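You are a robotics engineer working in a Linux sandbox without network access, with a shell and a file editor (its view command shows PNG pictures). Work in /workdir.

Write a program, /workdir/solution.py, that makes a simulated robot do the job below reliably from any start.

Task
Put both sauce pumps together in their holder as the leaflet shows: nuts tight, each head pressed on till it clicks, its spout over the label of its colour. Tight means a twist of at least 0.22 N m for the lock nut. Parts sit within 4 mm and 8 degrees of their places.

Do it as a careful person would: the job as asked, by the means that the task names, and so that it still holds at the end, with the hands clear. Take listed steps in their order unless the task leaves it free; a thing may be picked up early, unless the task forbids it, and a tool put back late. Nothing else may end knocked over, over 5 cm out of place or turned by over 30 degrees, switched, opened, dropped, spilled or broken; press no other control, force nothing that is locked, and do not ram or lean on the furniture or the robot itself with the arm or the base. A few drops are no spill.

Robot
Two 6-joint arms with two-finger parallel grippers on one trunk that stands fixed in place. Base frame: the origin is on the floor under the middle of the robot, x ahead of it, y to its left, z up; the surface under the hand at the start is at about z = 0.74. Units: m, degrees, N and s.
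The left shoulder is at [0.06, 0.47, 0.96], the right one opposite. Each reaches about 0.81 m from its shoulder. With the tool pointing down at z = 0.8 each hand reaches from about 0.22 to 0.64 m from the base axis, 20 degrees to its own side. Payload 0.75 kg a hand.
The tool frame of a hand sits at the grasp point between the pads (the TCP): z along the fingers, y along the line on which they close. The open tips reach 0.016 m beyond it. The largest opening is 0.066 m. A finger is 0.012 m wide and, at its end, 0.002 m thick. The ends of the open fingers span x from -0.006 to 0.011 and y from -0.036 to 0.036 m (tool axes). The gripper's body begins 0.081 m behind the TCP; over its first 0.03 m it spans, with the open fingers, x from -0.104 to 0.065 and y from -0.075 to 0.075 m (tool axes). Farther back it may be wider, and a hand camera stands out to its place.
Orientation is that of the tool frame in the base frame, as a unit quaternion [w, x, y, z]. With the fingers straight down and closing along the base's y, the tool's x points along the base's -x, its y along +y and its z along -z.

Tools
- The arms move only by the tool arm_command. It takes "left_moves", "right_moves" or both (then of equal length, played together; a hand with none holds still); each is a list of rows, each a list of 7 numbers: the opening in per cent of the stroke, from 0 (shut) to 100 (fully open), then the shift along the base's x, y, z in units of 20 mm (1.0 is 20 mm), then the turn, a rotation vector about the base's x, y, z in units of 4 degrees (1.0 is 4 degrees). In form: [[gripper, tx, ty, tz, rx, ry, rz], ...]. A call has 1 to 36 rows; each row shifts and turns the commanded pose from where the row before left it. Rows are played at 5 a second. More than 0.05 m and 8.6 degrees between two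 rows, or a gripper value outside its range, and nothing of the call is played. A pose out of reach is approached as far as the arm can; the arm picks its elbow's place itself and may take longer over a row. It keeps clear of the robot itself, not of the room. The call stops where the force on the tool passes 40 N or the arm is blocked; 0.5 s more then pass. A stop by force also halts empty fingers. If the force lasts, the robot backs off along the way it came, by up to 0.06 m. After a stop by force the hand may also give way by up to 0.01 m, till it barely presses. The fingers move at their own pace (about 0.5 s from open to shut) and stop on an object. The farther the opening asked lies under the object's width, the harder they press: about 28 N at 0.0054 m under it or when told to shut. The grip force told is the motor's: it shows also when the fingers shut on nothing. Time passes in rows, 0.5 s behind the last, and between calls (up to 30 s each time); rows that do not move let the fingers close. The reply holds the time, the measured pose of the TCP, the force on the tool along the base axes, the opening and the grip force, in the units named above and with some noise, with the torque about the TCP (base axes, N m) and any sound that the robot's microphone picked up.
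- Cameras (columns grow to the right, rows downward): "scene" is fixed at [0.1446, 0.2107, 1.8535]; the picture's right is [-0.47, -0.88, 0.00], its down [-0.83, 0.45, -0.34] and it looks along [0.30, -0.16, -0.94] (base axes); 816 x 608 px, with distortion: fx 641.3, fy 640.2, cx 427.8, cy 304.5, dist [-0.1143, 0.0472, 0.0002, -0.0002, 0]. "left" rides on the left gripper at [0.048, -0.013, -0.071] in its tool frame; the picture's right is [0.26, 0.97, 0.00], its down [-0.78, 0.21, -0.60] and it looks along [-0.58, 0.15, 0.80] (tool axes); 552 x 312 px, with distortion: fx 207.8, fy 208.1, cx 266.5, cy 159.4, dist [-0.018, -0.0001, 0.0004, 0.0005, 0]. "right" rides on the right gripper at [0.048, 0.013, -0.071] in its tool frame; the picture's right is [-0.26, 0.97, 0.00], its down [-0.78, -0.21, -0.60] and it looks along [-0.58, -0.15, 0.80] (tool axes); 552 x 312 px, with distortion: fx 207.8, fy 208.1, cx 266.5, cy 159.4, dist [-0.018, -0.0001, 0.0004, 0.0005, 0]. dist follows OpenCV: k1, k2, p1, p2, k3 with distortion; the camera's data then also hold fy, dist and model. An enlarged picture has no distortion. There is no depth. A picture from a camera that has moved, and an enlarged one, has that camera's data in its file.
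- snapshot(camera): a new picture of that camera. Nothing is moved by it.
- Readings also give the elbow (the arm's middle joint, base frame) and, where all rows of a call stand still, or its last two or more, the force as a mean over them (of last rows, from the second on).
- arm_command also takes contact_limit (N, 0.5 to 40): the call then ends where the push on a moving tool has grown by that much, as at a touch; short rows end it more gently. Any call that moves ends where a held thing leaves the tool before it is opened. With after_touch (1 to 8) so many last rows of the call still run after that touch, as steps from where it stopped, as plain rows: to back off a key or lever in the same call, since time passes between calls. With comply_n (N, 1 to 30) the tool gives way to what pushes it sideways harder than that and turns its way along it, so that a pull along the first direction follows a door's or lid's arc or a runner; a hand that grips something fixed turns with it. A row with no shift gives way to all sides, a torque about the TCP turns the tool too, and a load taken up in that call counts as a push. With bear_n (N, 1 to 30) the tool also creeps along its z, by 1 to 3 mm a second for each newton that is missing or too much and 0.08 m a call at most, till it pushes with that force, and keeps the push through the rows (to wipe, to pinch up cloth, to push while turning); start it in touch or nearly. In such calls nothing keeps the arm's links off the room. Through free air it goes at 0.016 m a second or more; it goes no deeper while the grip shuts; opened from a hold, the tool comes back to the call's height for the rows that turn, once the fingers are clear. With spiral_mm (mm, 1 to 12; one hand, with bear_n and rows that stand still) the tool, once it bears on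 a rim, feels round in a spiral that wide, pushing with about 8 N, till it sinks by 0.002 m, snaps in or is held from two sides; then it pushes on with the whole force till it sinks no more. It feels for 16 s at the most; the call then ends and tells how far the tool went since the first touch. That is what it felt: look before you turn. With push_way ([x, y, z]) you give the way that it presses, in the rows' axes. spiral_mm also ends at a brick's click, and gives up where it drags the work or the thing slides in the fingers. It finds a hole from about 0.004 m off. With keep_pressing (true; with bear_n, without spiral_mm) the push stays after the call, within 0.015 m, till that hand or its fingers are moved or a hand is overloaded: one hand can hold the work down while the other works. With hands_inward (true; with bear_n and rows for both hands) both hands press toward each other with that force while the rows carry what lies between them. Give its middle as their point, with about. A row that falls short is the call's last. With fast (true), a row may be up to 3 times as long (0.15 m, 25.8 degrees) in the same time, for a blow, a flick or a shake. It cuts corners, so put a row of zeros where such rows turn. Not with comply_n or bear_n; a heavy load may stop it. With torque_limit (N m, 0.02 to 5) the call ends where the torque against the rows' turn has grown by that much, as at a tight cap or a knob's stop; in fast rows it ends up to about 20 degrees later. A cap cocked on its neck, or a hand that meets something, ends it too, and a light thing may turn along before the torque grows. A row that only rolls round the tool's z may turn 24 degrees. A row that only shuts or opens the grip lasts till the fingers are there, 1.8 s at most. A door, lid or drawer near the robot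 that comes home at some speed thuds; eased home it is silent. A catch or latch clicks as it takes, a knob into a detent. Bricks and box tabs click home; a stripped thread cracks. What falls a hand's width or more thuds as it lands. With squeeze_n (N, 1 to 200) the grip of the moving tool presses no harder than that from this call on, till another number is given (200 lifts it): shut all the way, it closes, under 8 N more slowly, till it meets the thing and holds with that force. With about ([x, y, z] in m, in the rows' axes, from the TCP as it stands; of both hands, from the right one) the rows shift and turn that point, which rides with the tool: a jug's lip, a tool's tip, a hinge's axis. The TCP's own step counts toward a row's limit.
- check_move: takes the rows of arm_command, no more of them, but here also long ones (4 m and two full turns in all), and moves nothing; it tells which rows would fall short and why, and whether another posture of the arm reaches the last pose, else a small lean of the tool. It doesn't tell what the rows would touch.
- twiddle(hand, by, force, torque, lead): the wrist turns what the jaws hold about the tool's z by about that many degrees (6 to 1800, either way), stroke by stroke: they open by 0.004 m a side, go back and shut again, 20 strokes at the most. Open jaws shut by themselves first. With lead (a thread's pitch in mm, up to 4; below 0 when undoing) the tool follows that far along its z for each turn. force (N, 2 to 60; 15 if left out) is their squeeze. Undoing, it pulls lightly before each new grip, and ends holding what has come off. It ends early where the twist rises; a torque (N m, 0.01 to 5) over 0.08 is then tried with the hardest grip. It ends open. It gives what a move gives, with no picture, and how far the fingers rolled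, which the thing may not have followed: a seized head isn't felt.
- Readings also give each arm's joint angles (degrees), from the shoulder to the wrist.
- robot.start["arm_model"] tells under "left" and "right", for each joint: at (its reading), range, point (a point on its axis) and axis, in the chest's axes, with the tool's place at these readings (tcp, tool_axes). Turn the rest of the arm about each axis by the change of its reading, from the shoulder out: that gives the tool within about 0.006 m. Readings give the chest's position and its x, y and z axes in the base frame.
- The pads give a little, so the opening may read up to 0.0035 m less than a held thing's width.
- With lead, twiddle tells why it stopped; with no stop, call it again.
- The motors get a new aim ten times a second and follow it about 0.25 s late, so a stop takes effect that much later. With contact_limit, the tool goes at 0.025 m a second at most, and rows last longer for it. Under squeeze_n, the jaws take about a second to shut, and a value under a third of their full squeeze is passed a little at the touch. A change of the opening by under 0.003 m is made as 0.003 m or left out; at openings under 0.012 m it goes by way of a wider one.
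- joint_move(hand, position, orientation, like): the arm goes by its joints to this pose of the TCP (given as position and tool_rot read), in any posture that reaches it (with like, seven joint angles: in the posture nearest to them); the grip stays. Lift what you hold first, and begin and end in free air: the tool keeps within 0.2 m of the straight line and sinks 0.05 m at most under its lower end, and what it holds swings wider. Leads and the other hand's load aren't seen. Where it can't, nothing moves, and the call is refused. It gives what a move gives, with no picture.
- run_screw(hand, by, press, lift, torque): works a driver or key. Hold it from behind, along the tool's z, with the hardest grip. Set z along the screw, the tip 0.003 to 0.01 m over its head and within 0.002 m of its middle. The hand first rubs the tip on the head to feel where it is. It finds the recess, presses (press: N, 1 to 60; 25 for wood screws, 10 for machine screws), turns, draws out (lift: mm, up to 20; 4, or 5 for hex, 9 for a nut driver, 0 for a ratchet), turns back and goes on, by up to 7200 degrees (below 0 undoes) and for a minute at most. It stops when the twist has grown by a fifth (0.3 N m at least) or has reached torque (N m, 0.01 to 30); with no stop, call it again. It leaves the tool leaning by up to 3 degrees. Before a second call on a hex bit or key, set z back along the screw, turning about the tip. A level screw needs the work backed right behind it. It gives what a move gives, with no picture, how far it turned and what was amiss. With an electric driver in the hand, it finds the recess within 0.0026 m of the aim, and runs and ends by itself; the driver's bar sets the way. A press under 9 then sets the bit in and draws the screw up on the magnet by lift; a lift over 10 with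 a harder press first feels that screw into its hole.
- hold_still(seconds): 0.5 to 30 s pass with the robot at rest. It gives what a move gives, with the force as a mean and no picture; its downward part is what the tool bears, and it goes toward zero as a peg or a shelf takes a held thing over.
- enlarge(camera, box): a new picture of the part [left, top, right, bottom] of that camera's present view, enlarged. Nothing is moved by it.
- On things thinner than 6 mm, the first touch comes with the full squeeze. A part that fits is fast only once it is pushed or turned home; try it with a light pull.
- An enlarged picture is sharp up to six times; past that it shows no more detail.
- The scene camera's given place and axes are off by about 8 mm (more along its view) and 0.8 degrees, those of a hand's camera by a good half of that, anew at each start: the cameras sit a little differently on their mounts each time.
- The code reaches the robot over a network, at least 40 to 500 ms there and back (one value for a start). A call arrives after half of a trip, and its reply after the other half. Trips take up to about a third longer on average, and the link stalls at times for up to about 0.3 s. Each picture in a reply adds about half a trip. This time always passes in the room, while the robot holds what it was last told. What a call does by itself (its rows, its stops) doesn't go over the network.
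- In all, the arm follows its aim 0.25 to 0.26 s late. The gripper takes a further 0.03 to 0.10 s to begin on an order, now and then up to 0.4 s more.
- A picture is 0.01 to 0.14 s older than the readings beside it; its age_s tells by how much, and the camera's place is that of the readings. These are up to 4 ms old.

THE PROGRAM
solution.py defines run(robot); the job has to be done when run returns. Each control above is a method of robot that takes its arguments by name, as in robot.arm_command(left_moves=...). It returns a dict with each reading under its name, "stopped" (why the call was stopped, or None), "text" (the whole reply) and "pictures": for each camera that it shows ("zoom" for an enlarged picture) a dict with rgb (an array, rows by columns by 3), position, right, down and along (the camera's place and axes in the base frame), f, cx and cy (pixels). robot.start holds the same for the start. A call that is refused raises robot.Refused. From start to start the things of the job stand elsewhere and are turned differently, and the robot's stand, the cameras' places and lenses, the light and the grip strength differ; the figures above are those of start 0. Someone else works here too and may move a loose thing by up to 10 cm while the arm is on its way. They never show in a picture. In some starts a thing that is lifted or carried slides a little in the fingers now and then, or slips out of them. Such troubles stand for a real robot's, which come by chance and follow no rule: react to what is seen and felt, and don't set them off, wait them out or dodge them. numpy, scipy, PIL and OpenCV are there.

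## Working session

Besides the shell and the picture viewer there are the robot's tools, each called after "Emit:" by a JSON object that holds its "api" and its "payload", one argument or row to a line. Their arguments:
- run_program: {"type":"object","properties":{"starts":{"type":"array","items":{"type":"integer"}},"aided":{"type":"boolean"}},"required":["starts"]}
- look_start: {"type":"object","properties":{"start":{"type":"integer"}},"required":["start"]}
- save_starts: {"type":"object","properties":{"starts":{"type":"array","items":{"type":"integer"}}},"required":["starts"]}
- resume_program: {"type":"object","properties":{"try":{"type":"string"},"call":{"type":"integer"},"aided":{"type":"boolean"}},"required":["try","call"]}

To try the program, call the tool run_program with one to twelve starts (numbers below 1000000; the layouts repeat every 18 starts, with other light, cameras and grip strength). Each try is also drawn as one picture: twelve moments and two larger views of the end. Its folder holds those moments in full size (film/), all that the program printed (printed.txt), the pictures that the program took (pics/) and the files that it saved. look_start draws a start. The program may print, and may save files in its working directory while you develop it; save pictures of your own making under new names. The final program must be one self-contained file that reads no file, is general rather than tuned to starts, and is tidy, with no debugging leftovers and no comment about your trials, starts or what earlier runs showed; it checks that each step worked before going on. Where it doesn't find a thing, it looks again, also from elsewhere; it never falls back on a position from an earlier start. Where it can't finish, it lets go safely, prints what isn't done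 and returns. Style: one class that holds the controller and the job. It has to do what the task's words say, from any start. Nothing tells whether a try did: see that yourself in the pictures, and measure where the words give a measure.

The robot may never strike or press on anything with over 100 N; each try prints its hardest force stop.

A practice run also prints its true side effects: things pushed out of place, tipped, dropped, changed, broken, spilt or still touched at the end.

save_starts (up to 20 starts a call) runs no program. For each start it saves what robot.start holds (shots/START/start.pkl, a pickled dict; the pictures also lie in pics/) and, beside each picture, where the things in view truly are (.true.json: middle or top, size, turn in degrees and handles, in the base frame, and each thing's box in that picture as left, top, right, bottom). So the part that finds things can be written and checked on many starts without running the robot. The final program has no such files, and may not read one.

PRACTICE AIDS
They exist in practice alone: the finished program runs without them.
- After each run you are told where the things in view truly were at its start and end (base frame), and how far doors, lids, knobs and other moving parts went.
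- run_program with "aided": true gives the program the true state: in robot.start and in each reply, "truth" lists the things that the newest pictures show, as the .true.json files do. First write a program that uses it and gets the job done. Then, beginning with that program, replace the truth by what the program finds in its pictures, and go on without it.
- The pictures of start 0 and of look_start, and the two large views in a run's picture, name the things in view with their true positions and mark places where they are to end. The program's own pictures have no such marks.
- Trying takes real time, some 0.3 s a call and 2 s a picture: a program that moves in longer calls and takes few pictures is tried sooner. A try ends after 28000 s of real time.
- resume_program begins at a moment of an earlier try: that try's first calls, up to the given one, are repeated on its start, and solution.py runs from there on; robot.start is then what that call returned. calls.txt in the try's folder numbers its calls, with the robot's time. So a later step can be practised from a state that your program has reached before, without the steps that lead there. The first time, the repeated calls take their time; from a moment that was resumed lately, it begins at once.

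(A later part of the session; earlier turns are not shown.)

View /workdir/runs/001_start0/pics/001_zoom.png

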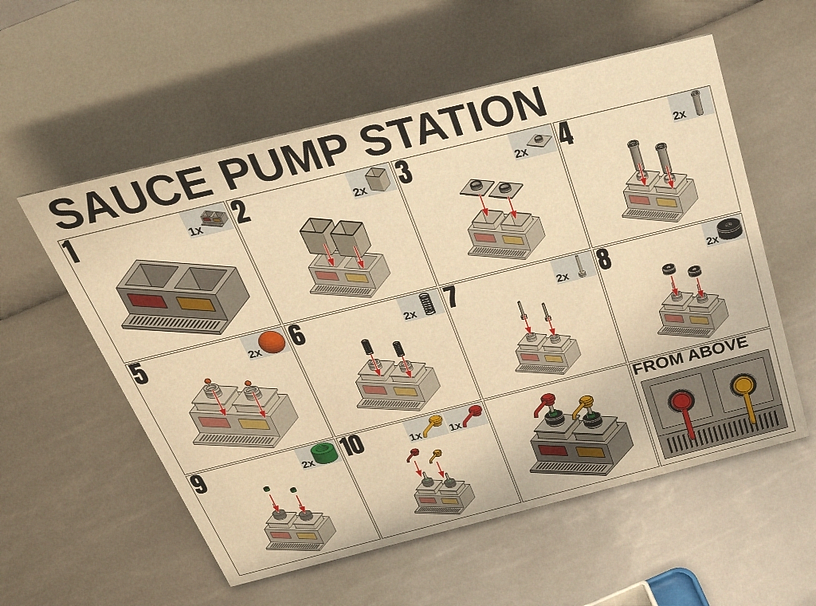

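View /workdir/runs/001_start0/pics/002_zoom.png

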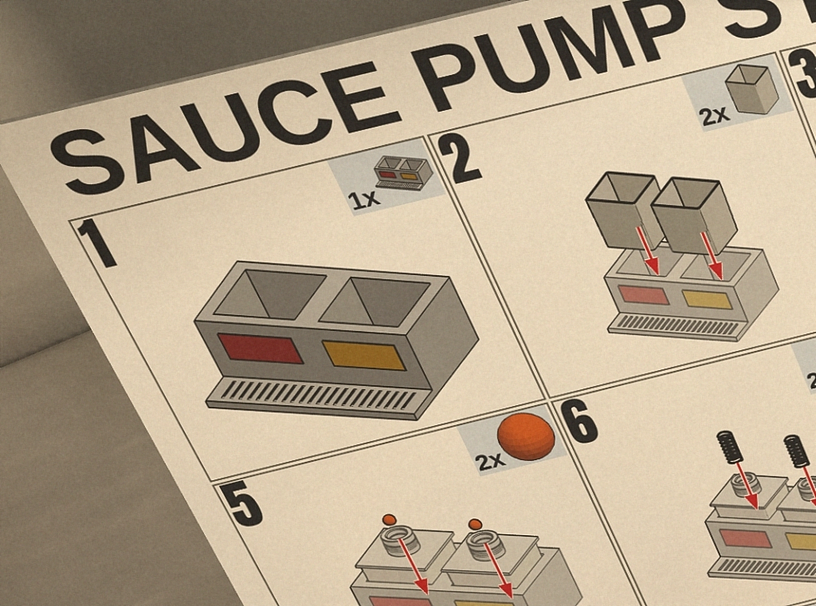

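View /workdir/runs/001_start0/pics/003_zoom.png

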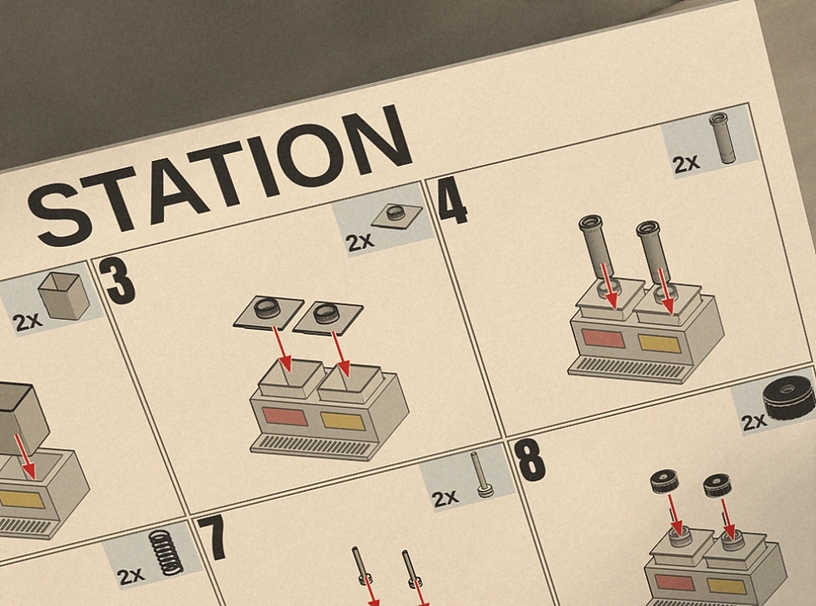

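View /workdir/runs/001_start0/pics/004_zoom.png

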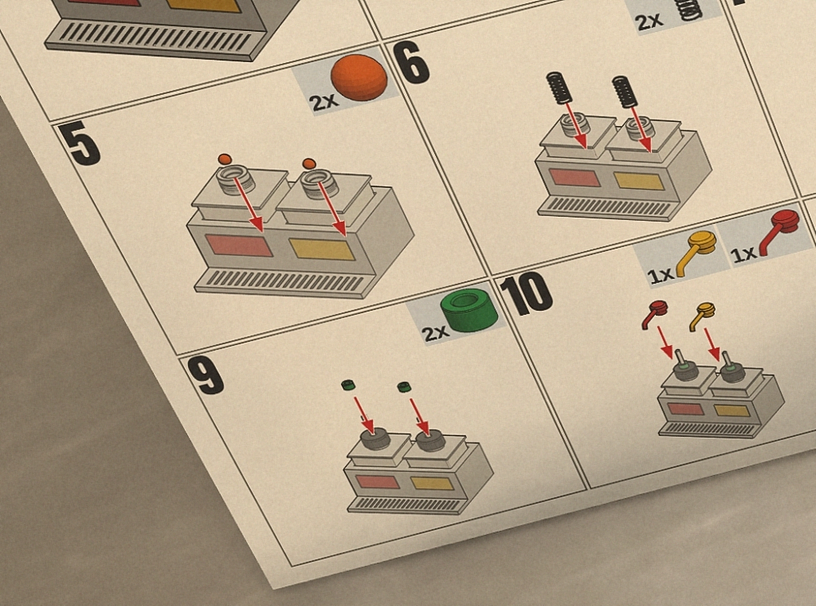

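View /workdir/runs/001_start0/pics/005_zoom.png

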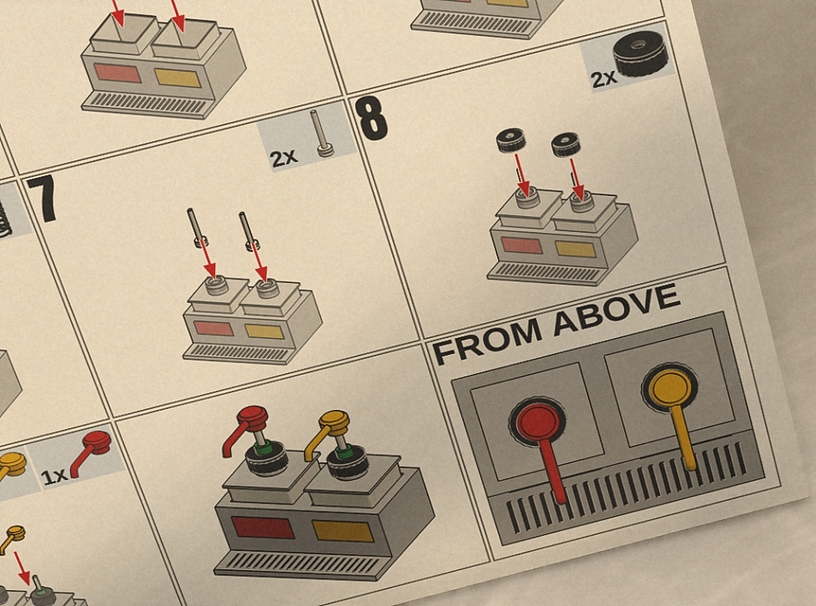

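View /workdir/runs/001_start0/pics/007_zoom.png

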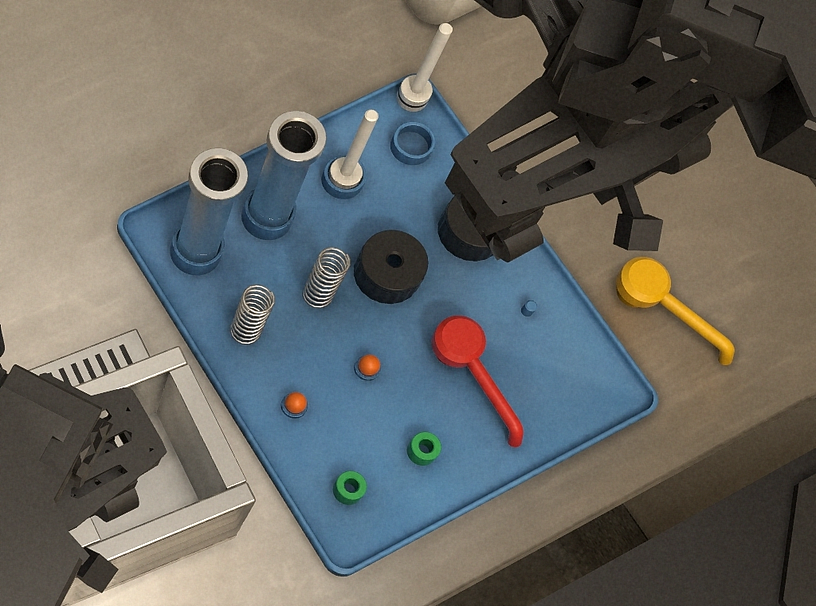

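View /workdir/runs/001_start0/pics/008_zoom.png

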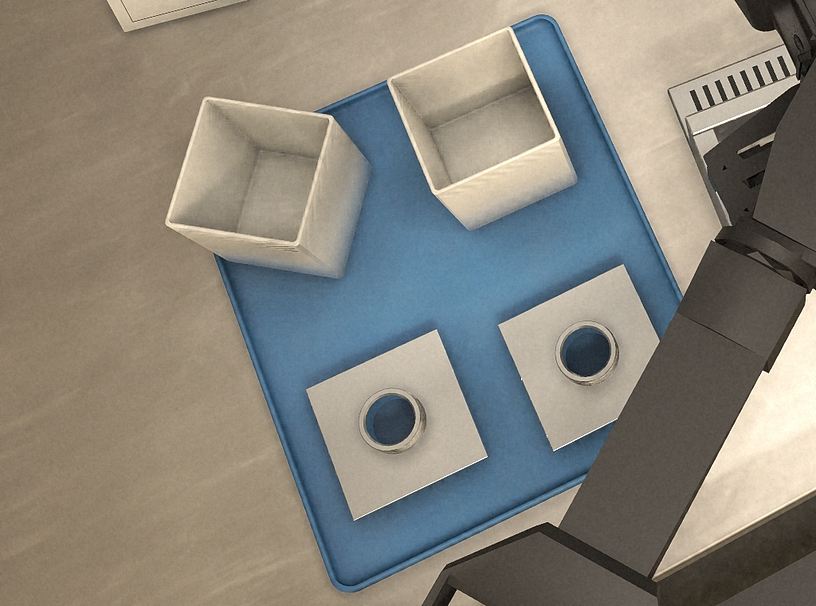

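View /workdir/runs/001_start0/film.png

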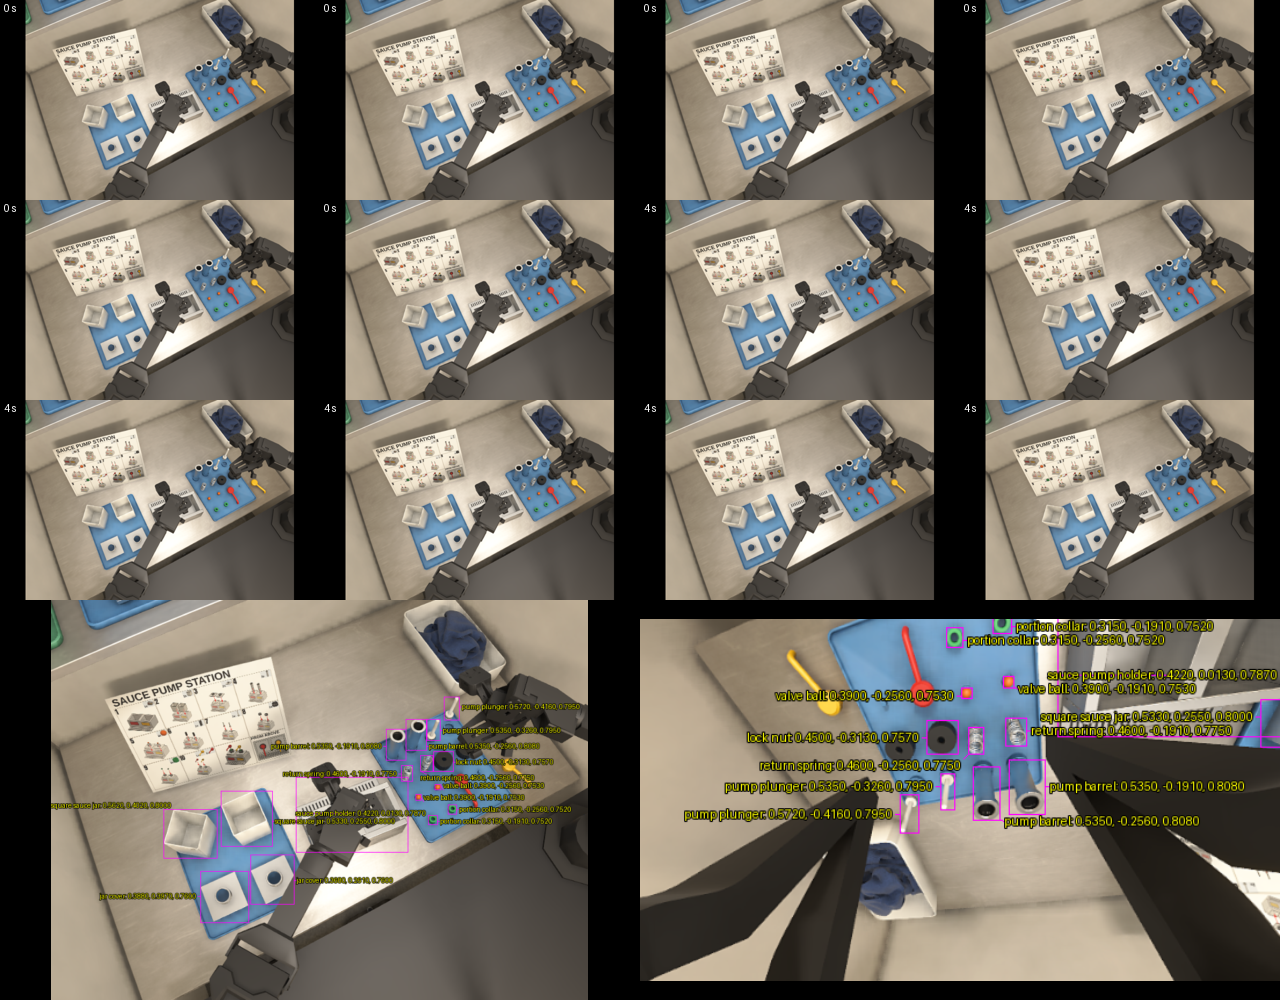

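```bash
cd /workdir; cat > mont.py <<'EOF'
import sys, numpy as np
from PIL import Image, ImageDraw
def mont(files, out, cols, scale=1.0, labels=None):
    ims=[Image.open(f).convert('RGB') if isinstance(f,str) else Image.fromarray(f) for f in files]
    ims=[i.resize((int(i.width*scale),int(i.height*scale)),Image.LANCZOS) if scale!=1 else i for i in ims]
    w=max(i.width for i in ims); h=max(i.height for i in ims)
    rows=(len(ims)+cols-1)//cols
    M=Image.new('RGB',(w*cols,h*rows))
    d=ImageDraw.Draw(M)
    for k,i in enumerate(ims):
        M.paste(i,((k%cols)*w,(k//cols)*h))
        l = labels[k] if labels else (files[k][-32:] if isinstance(files[k],str) else str(k))
        d.text(((k%cols)*w+3,(k//cols)*h+3),l,fill=(255,255,0))
    M.save(out)
if __name__=='__main__':
    mont(sys.argv[4:],sys.argv[1],int(sys.argv[2]),float(sys.argv[3]))
EOF
mkdir -p v; ls shots/1 shots/1/pics
python3 mont.py v/a.png 2 1 shots/{1,2,3,4}/pics/000_scene.png
python3 mont.py v/b.png 2 1 shots/{5,6,7,8}/pics/000_scene.png
python3 mont.py v/c.png 2 1 shots/{9,10,11,12}/pics/000_scene.png
python3 mont.py v/d.png 2 1 shots/{13,14,15,16,17}/pics/000_scene.png
python3 - <<'EOF'
import json,pickle
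for s in range(18):
    st=pickle.load(open(f'shots/{s}/start.pkl','rb'))
    T={}
    for c in ['scene','left','right']:
        t=json.load(open(f'shots/{s}/pics/000_{c}.true.json'))
        if s==0 and c=='scene': print(t)
        for o in (t if isinstance(t,list) else t['things']):
            T[(o['name'],tuple(o['centre']))]=o
    print('==',s, st['left_position'], st['right_position'], st['chest position'], st['pictures']['scene']['position'], st['pictures']['scene']['along'], st['pictures']['scene']['f'])
    for k in sorted(T): print('   ',k[0],k[1],T[k]['yaw'],T[k]['tilt'],T[k]['size'])
    if s==2: break
EOF
```

```text
shots/1:
pics
start.pkl

shots/1/pics:
000_left.json
000_left.png
000_left.true.json
000_right.json
000_right.png
000_right.true.json
000_scene.json
000_scene.png
000_scene.true.json
{'time_s': 0.0, 'things': [{'name': 'sauce pump holder', 'centre': [0.422, 0.013, 0.787], 'size': [0.244, 0.177, 0.095], 'yaw': 85.0, 'tilt': 0, 'foot_top_z': [0.74, 0.835], 'box': [372, 269, 542, 383]}, {'name': 'square sauce jar', 'centre': [0.562, 0.402, 0.8], 'size': [0.091, 0.091, 0.11], 'yaw': 143.0, 'tilt': 0, 'foot_top_z': [0.745, 0.855], 'box': [171, 318, 252, 392]}, {'name': 'jar cover', 'centre': [0.388, 0.397, 0.76], 'size': [0.097, 0.097, 0.031], 'yaw': -92.0, 'tilt': 0, 'foot_top_z': [0.745, 0.776], 'box': [227, 412, 300, 490]}, {'name': 'pump barrel', 'centre': [0.535, -0.191, 0.808], 'size': [0.041, 0.041, 0.126], 'yaw': -90.0, 'tilt': 0, 'foot_top_z': [0.745, 0.871], 'box': [509, 196, 539, 243]}, {'name': 'pump plunger', 'centre': [0.535, -0.326, 0.795], 'size': [0.025, 0.025, 0.1], 'yaw': -90.0, 'tilt': 0, 'foot_top_z': [0.745, 0.845], 'box': [571, 181, 591, 213]}, {'name': 'return spring', 'centre': [0.46, -0.191, 0.775], 'size': [0.024, 0.024,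 0.06], 'yaw': -90.0, 'tilt': 0, 'foot_top_z': [0.745, 0.805], 'box': [532, 251, 549, 275]}, {'name': 'valve ball', 'centre': [0.39, -0.191, 0.753], 'size': [0.016, 0.016, 0.016], 'yaw': -90.0, 'tilt': 0, 'foot_top_z': [0.745, 0.761], 'box': [554, 295, 562, 304]}, {'name': 'portion collar', 'centre': [0.315, -0.191, 0.752], 'size': [0.022, 0.022, 0.014], 'yaw': -90.0, 'tilt': 0, 'foot_top_z': [0.745, 0.759], 'box': [573, 327, 587, 341]}, {'name': 'square sauce jar', 'centre': [0.533, 0.255, 0.8], 'size': [0.091, 0.091, 0.11], 'yaw': -92.0, 'tilt': 0, 'foot_top_z': [0.745, 0.855], 'box': [258, 290, 336, 374]}, {'name': 'jar cover', 'centre': [0.368, 0.261, 0.76], 'size': [0.097, 0.097, 0.031], 'yaw': 179.0, 'tilt': 0, 'foot_top_z': [0.745, 0.776], 'box': [303, 387, 369, 462]}, {'name': 'pump barrel', 'centre': [0.535, -0.256, 0.808], 'size': [0.041, 0.041, 0.126], 'yaw': -90.0, 'tilt': 0, 'foot_top_z': [0.745, 0.871], 'box': [539, 181, 570, 228]}, {'name': 'pump plunger', 'centre': [0.572, -0.416, 0.795], 'size': [0.025, 0.025, 0.1], 'yaw': -75.0, 'tilt': 0, 'foot_top_z': [0.745, 0.845], 'box': [597, 147, 620, 182]}, {'name': 'return spring', 'centre': [0.46, -0.256, 0.775], 'size': [0.024, 0.024, 0.06], 'yaw': -90.0, 'tilt': 0, 'foot_top_z': [0.745, 0.805], 'box': [561, 236, 580, 260]}, {'name': 'valve ball', 'centre': [0.39, -0.256, 0.753], 'size': [0.016, 0.016, 0.016], 'yaw': -90.0, 'tilt': 0, 'foot_top_z': [0.745, 0.761], 'box': [583, 280, 592, 288]}, {'name': 'portion collar', 'centre': [0.315, -0.256, 0.752], 'size': [0.022, 0.022, 0.014], 'yaw': -90.0, 'tilt': 0, 'foot_top_z': [0.745, 0.759], 'box': [603, 311, 616, 325]}, {'name': 'lock nut', 'centre': [0.45, -0.313, 0.757], 'size': [0.052, 0.052, 0.025], 'yaw': -90.0, 'tilt': 0, 'foot_top_z': [0.745, 0.77], 'box':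 [581, 230, 611, 260]}]}
== 0 [0.342, 0.0853, 0.9905] [0.339, -0.2435, 1.0952] [0.0001, 0.0001, 0.9598] [0.1446 0.2107 1.8535] [ 0.3001 -0.1613 -0.9402] 641.3
    jar cover (0.368, 0.261, 0.76) 179.0 0 [0.097, 0.097, 0.031]
    jar cover (0.388, 0.397, 0.76) -92.0 0 [0.097, 0.097, 0.031]
    lock nut (0.45, -0.313, 0.757) -90.0 0 [0.052, 0.052, 0.025]
    portion collar (0.315, -0.256, 0.752) -90.0 0 [0.022, 0.022, 0.014]
    portion collar (0.315, -0.191, 0.752) -90.0 0 [0.022, 0.022, 0.014]
    pump barrel (0.535, -0.256, 0.808) -90.0 0 [0.041, 0.041, 0.126]
    pump barrel (0.535, -0.191, 0.808) -90.0 0 [0.041, 0.041, 0.126]
    pump plunger (0.535, -0.326, 0.795) -90.0 0 [0.025, 0.025, 0.1]
    pump plunger (0.572, -0.416, 0.795) -75.0 0 [0.025, 0.025, 0.1]
    return spring (0.46, -0.256, 0.775) -90.0 0 [0.024, 0.024, 0.06]
    return spring (0.46, -0.191, 0.775) -90.0 0 [0.024, 0.024, 0.06]
    sauce pump holder (0.422, 0.013, 0.787) 85.0 0 [0.244, 0.177, 0.095]
    square sauce jar (0.533, 0.255, 0.8) -92.0 0 [0.091, 0.091, 0.11]
    square sauce jar (0.562, 0.402, 0.8) 143.0 0 [0.091, 0.091, 0.11]
    valve ball (0.39, -0.256, 0.753) -90.0 0 [0.016, 0.016, 0.016]
    valve ball (0.39, -0.191, 0.753) -90.0 0 [0.016, 0.016, 0.016]
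== 1 [0.3311, 0.1228, 1.0262] [0.2933, -0.1975, 1.0996] [-0.0, 0.0001, 0.9601] [ 0.1747 -0.4542  1.7596] [ 0.3063  0.3747 -0.8751] 483.7
    jar cover (0.406, 0.336, 0.76) -87.0 0 [0.097, 0.097, 0.031]
    jar cover (0.44, 0.45, 0.76) 6.0 0 [0.097, 0.097, 0.031]
    lock nut (0.5, -0.263, 0.757) -90.0 0 [0.052, 0.052, 0.025]
    portion collar (0.365, -0.206, 0.752) -90.0 0 [0.022, 0.022, 0.014]
    portion collar (0.365, -0.141, 0.752) -90.0 0 [0.022, 0.022, 0.014]
    pump barrel (0.585, -0.206, 0.808) -90.0 0 [0.041, 0.041, 0.126]
    pump barrel (0.585, -0.141, 0.808) -90.0 0 [0.041, 0.041, 0.126]
    pump plunger (0.566, -0.301, 0.795) 142.0 0 [0.025, 0.025, 0.1]
    pump plunger (0.602, -0.401, 0.79) -100.0 0 [0.025, 0.025, 0.1]
    return spring (0.51, -0.206, 0.775) -90.0 0 [0.024, 0.024, 0.06]
    return spring (0.51, -0.141, 0.775) -90.0 0 [0.024, 0.024, 0.06]
    sauce pump holder (0.525, 0.066, 0.787) 73.0 0 [0.244, 0.177, 0.095]
    square sauce jar (0.548, 0.48, 0.8) -87.0 0 [0.091, 0.091, 0.11]
    square sauce jar (0.556, 0.344, 0.8) -87.0 0 [0.091, 0.091, 0.11]
    valve ball (0.44, -0.206, 0.753) -90.0 0 [0.016, 0.016, 0.016]
    valve ball (0.44, -0.141, 0.753) -90.0 0 [0.016, 0.016, 0.016]
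== 2 [0.3485, 0.0492, 0.9897] [0.3327, -0.2526, 1.0778] [0.0, 0.0, 0.96] [-0.184   0.5613  1.5385] [ 0.61   -0.4443 -0.6561] 629.2
    jar cover (0.361, 0.274, 0.76) -98.0 0 [0.097, 0.097, 0.031]
    jar cover (0.362, 0.398, 0.76) -100.0 0 [0.097, 0.097, 0.031]
    lock nut (0.438, -0.318, 0.757) -88.0 0 [0.052, 0.052, 0.025]
    portion collar (0.299, -0.201, 0.752) -88.0 0 [0.022, 0.022, 0.014]
    portion collar (0.301, -0.266, 0.752) -88.0 0 [0.022, 0.022, 0.014]
    pump barrel (0.519, -0.193, 0.808) -88.0 0 [0.041, 0.041, 0.126]
    pump barrel (0.521, -0.258, 0.808) -88.0 0 [0.041, 0.041, 0.126]
    pump plunger (0.543, -0.42, 0.795) -32.0 0 [0.025, 0.025, 0.1]
    pump plunger (0.55, -0.362, 0.795) -166.0 0 [0.025, 0.025, 0.1]
    return spring (0.444, -0.196, 0.775) -88.0 0 [0.024, 0.024, 0.06]
    return spring (0.446, -0.261, 0.775) -88.0 0 [0.024, 0.024, 0.06]
    sauce pump holder (0.395, -0.002, 0.787) -6.0 0 [0.244, 0.177, 0.095]
    square sauce jar (0.509, 0.252, 0.8) -98.0 0 [0.091, 0.091, 0.11]
    square sauce jar (0.53, 0.386, 0.8) -98.0 0 [0.091, 0.091, 0.11]
    valve ball (0.374, -0.198, 0.753) -88.0 0 [0.016, 0.016, 0.016]
    valve ball (0.376, -0.263, 0.753) -88.0 0 [0.016, 0.016, 0.016]
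```

View /workdir/v/a.png

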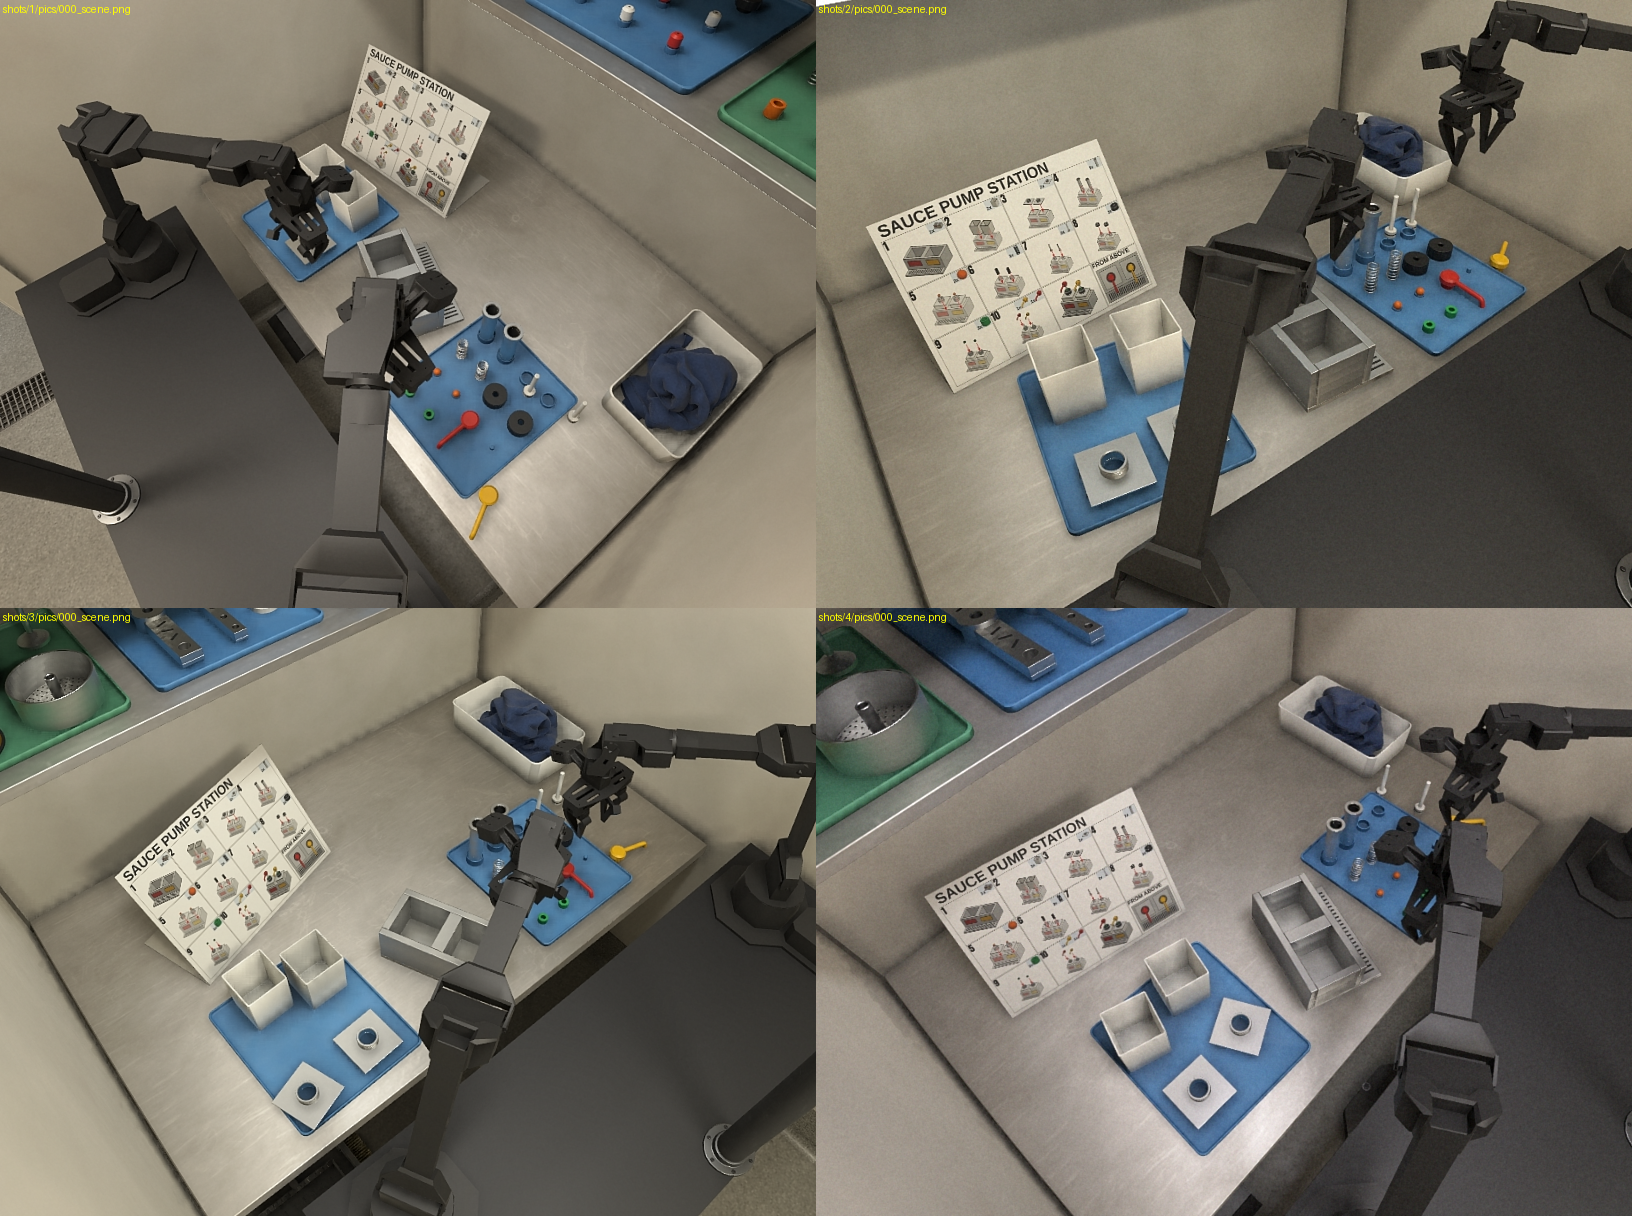

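View /workdir/v/b.png

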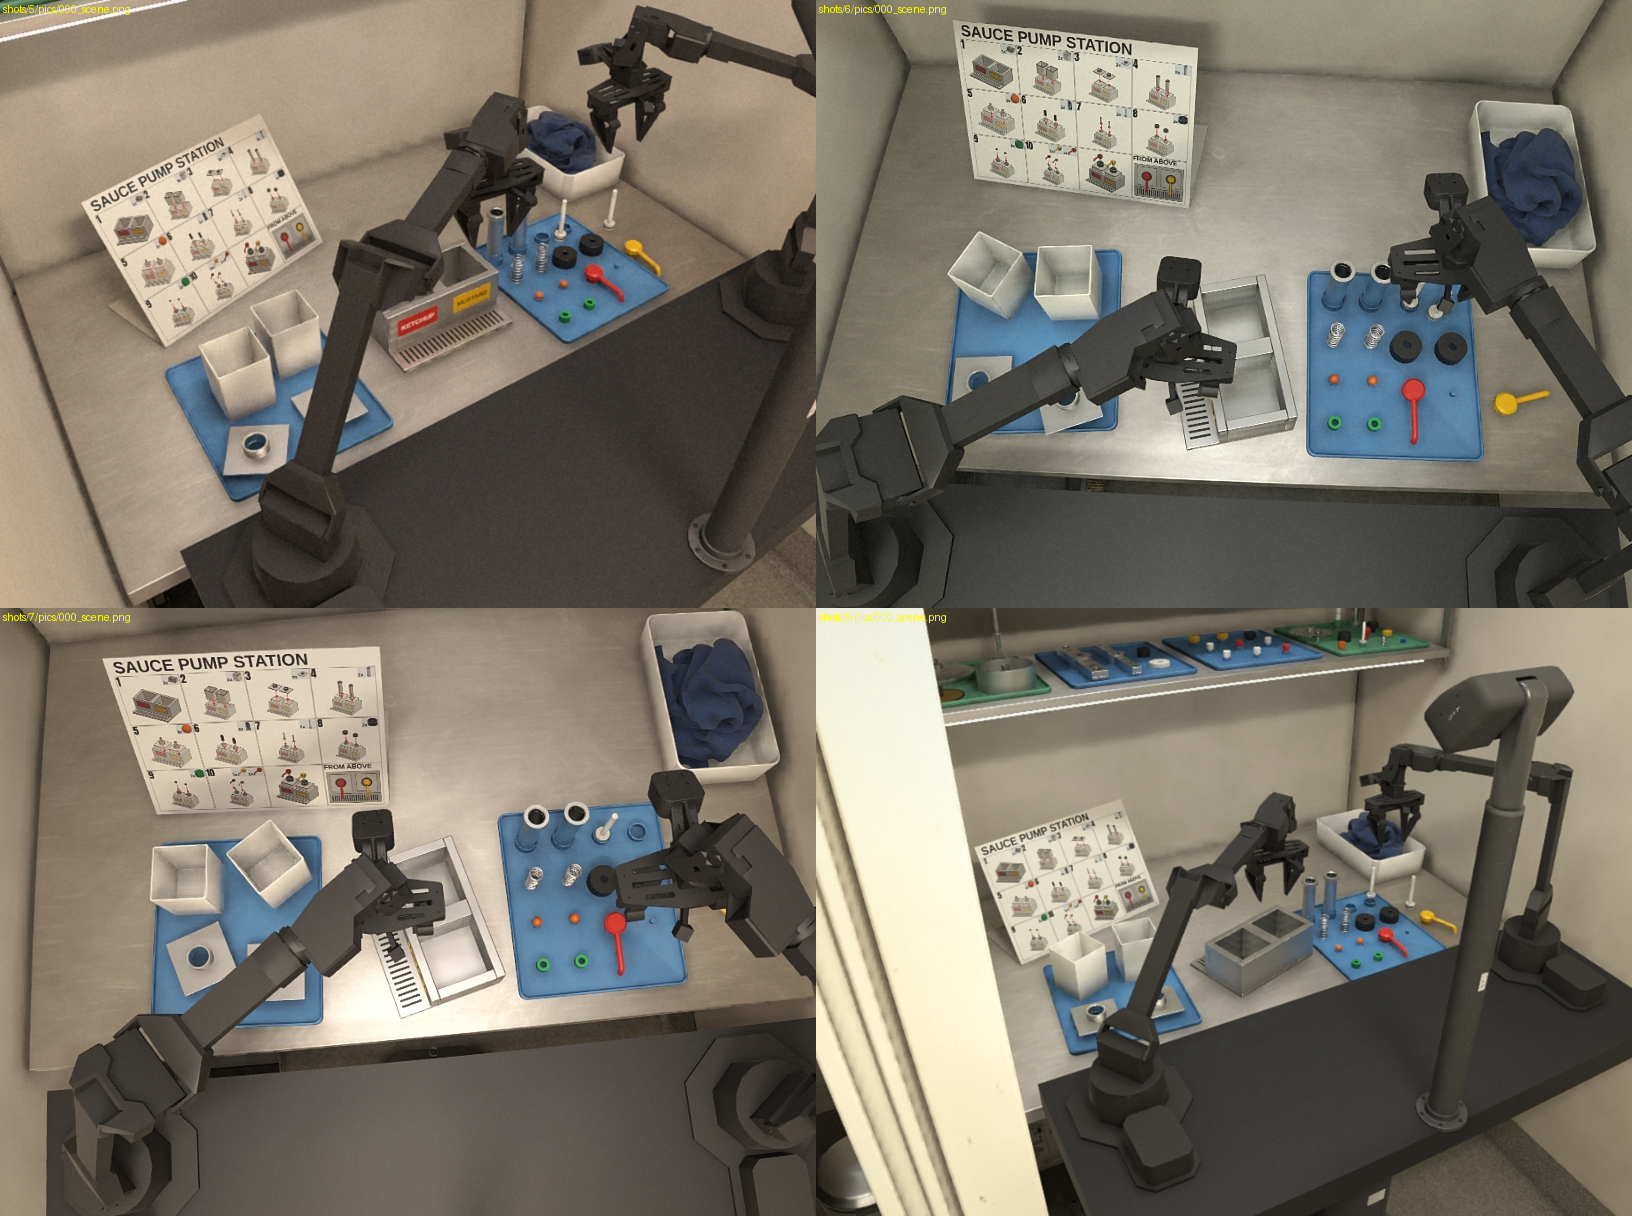

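View /workdir/v/c.png

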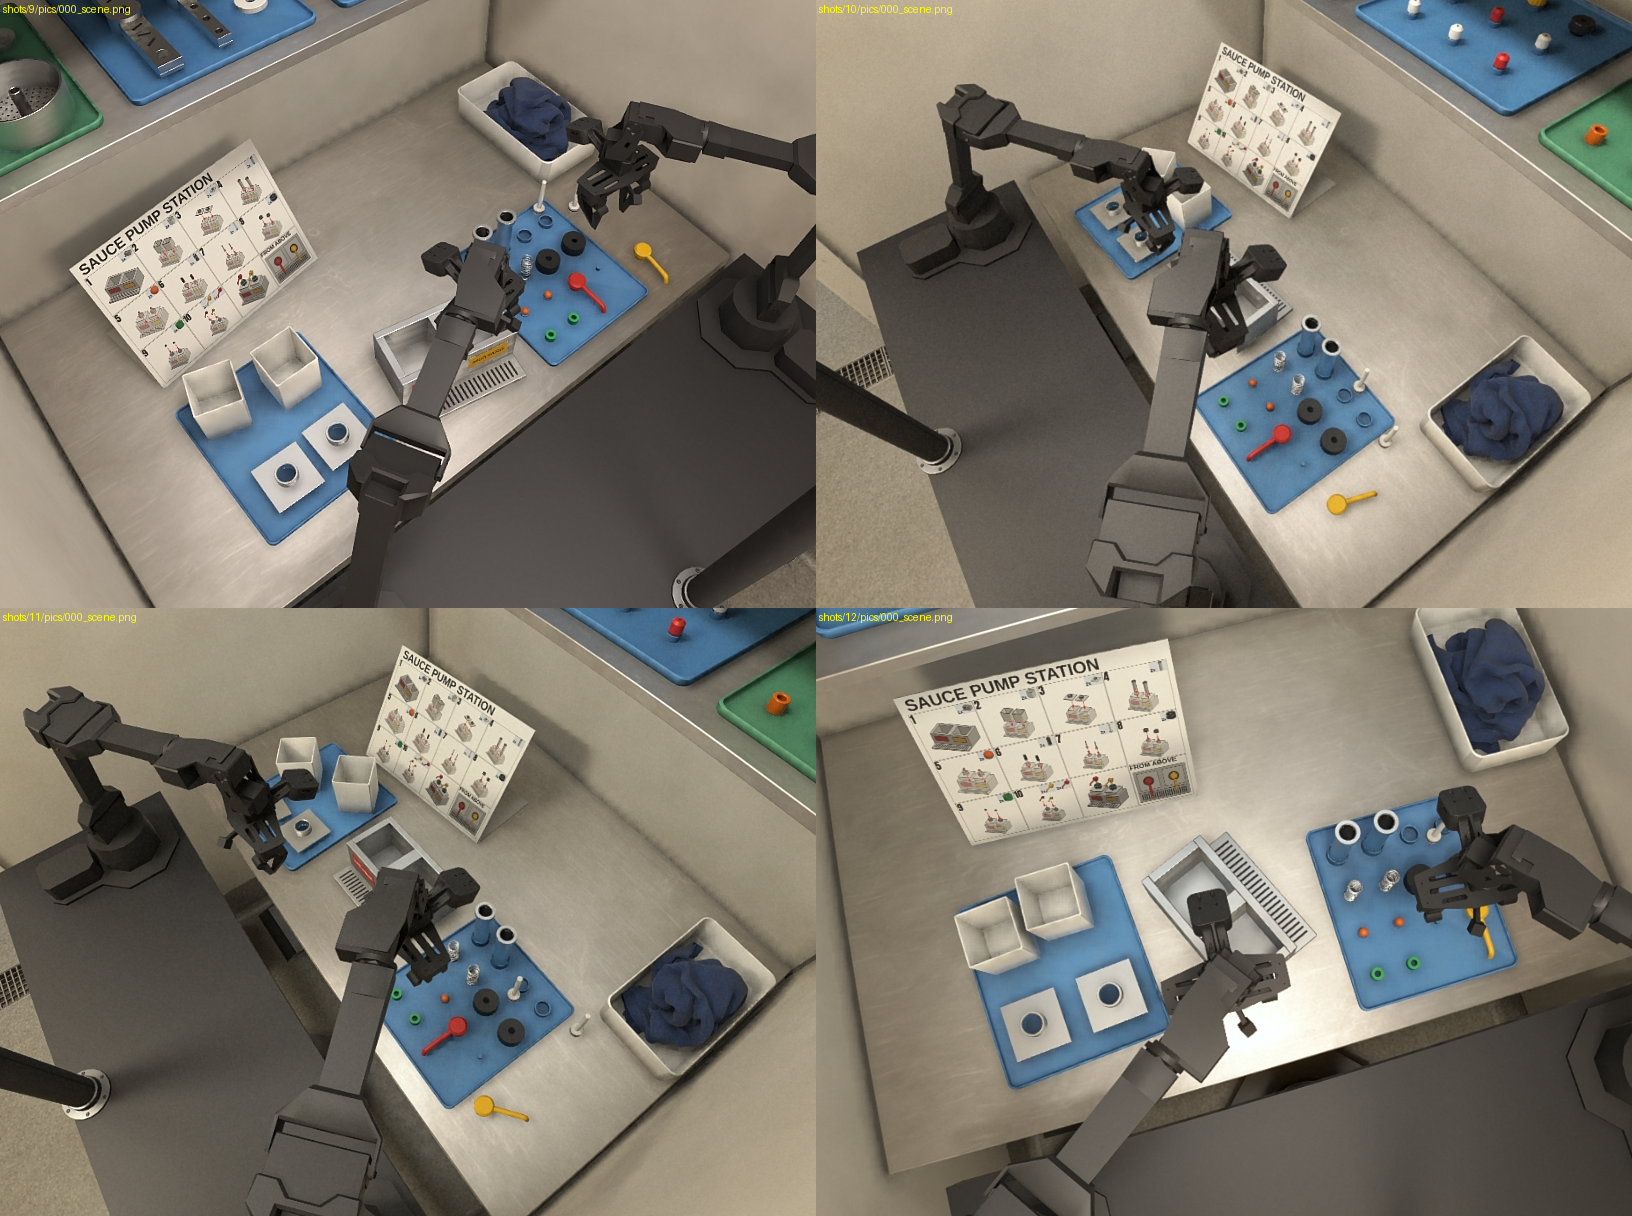

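View /workdir/v/d.png

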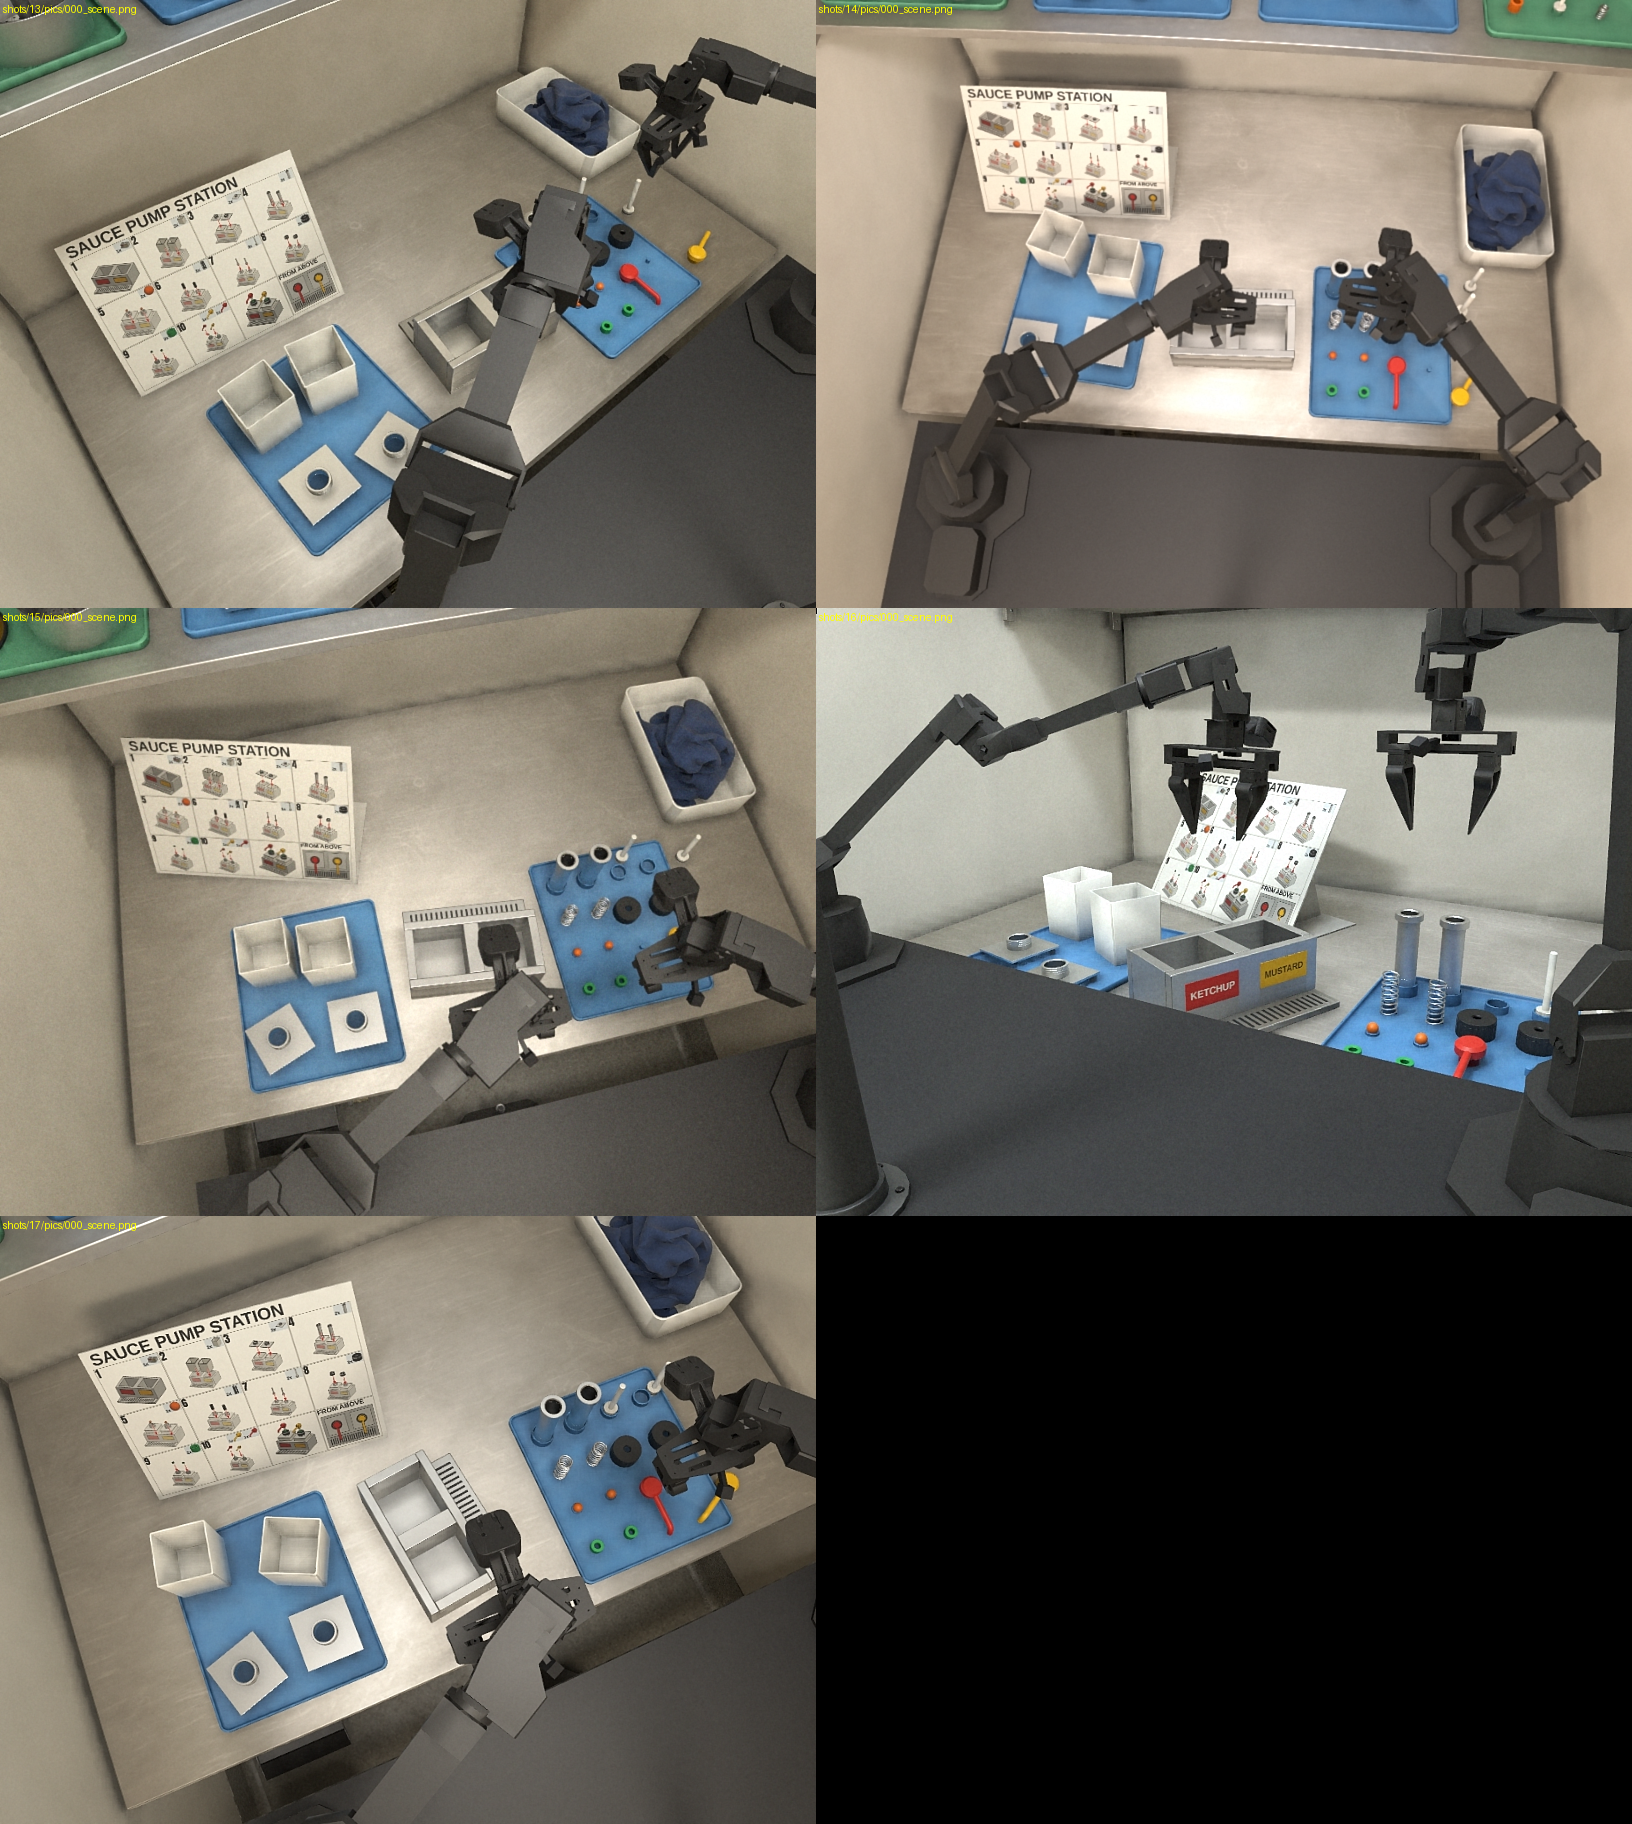

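Emit:
{"api": "save_starts", "payload": {
  "starts": [18,19,20,26,34,36,44,52,1000,2005,3007,54321]
}}

```text
shots/18: start.pkl, pics/000_scene.true.json, pics/000_right.true.json, pics/000_left.true.json
shots/19: start.pkl, pics/000_scene.true.json, pics/000_right.true.json, pics/000_left.true.json
shots/20: start.pkl, pics/000_scene.true.json, pics/000_right.true.json, pics/000_left.true.json
shots/26: start.pkl, pics/000_scene.true.json, pics/000_right.true.json, pics/000_left.true.json
shots/34: start.pkl, pics/000_scene.true.json, pics/000_right.true.json, pics/000_left.true.json
shots/36: start.pkl, pics/000_scene.true.json, pics/000_right.true.json, pics/000_left.true.json
shots/44: start.pkl, pics/000_scene.true.json, pics/000_right.true.json, pics/000_left.true.json
shots/52: start.pkl, pics/000_scene.true.json, pics/000_right.true.json, pics/000_left.true.json
shots/1000: start.pkl, pics/000_scene.true.json, pics/000_right.true.json, pics/000_left.true.json
shots/2005: start.pkl, pics/000_scene.true.json, pics/000_right.true.json, pics/000_left.true.json
shots/3007: start.pkl, pics/000_scene.true.json, pics/000_right.true.json, pics/000_left.true.json
shots/54321: start.pkl, pics/000_scene.true.json, pics/000_right.true.json, pics/000_left.true.json
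```

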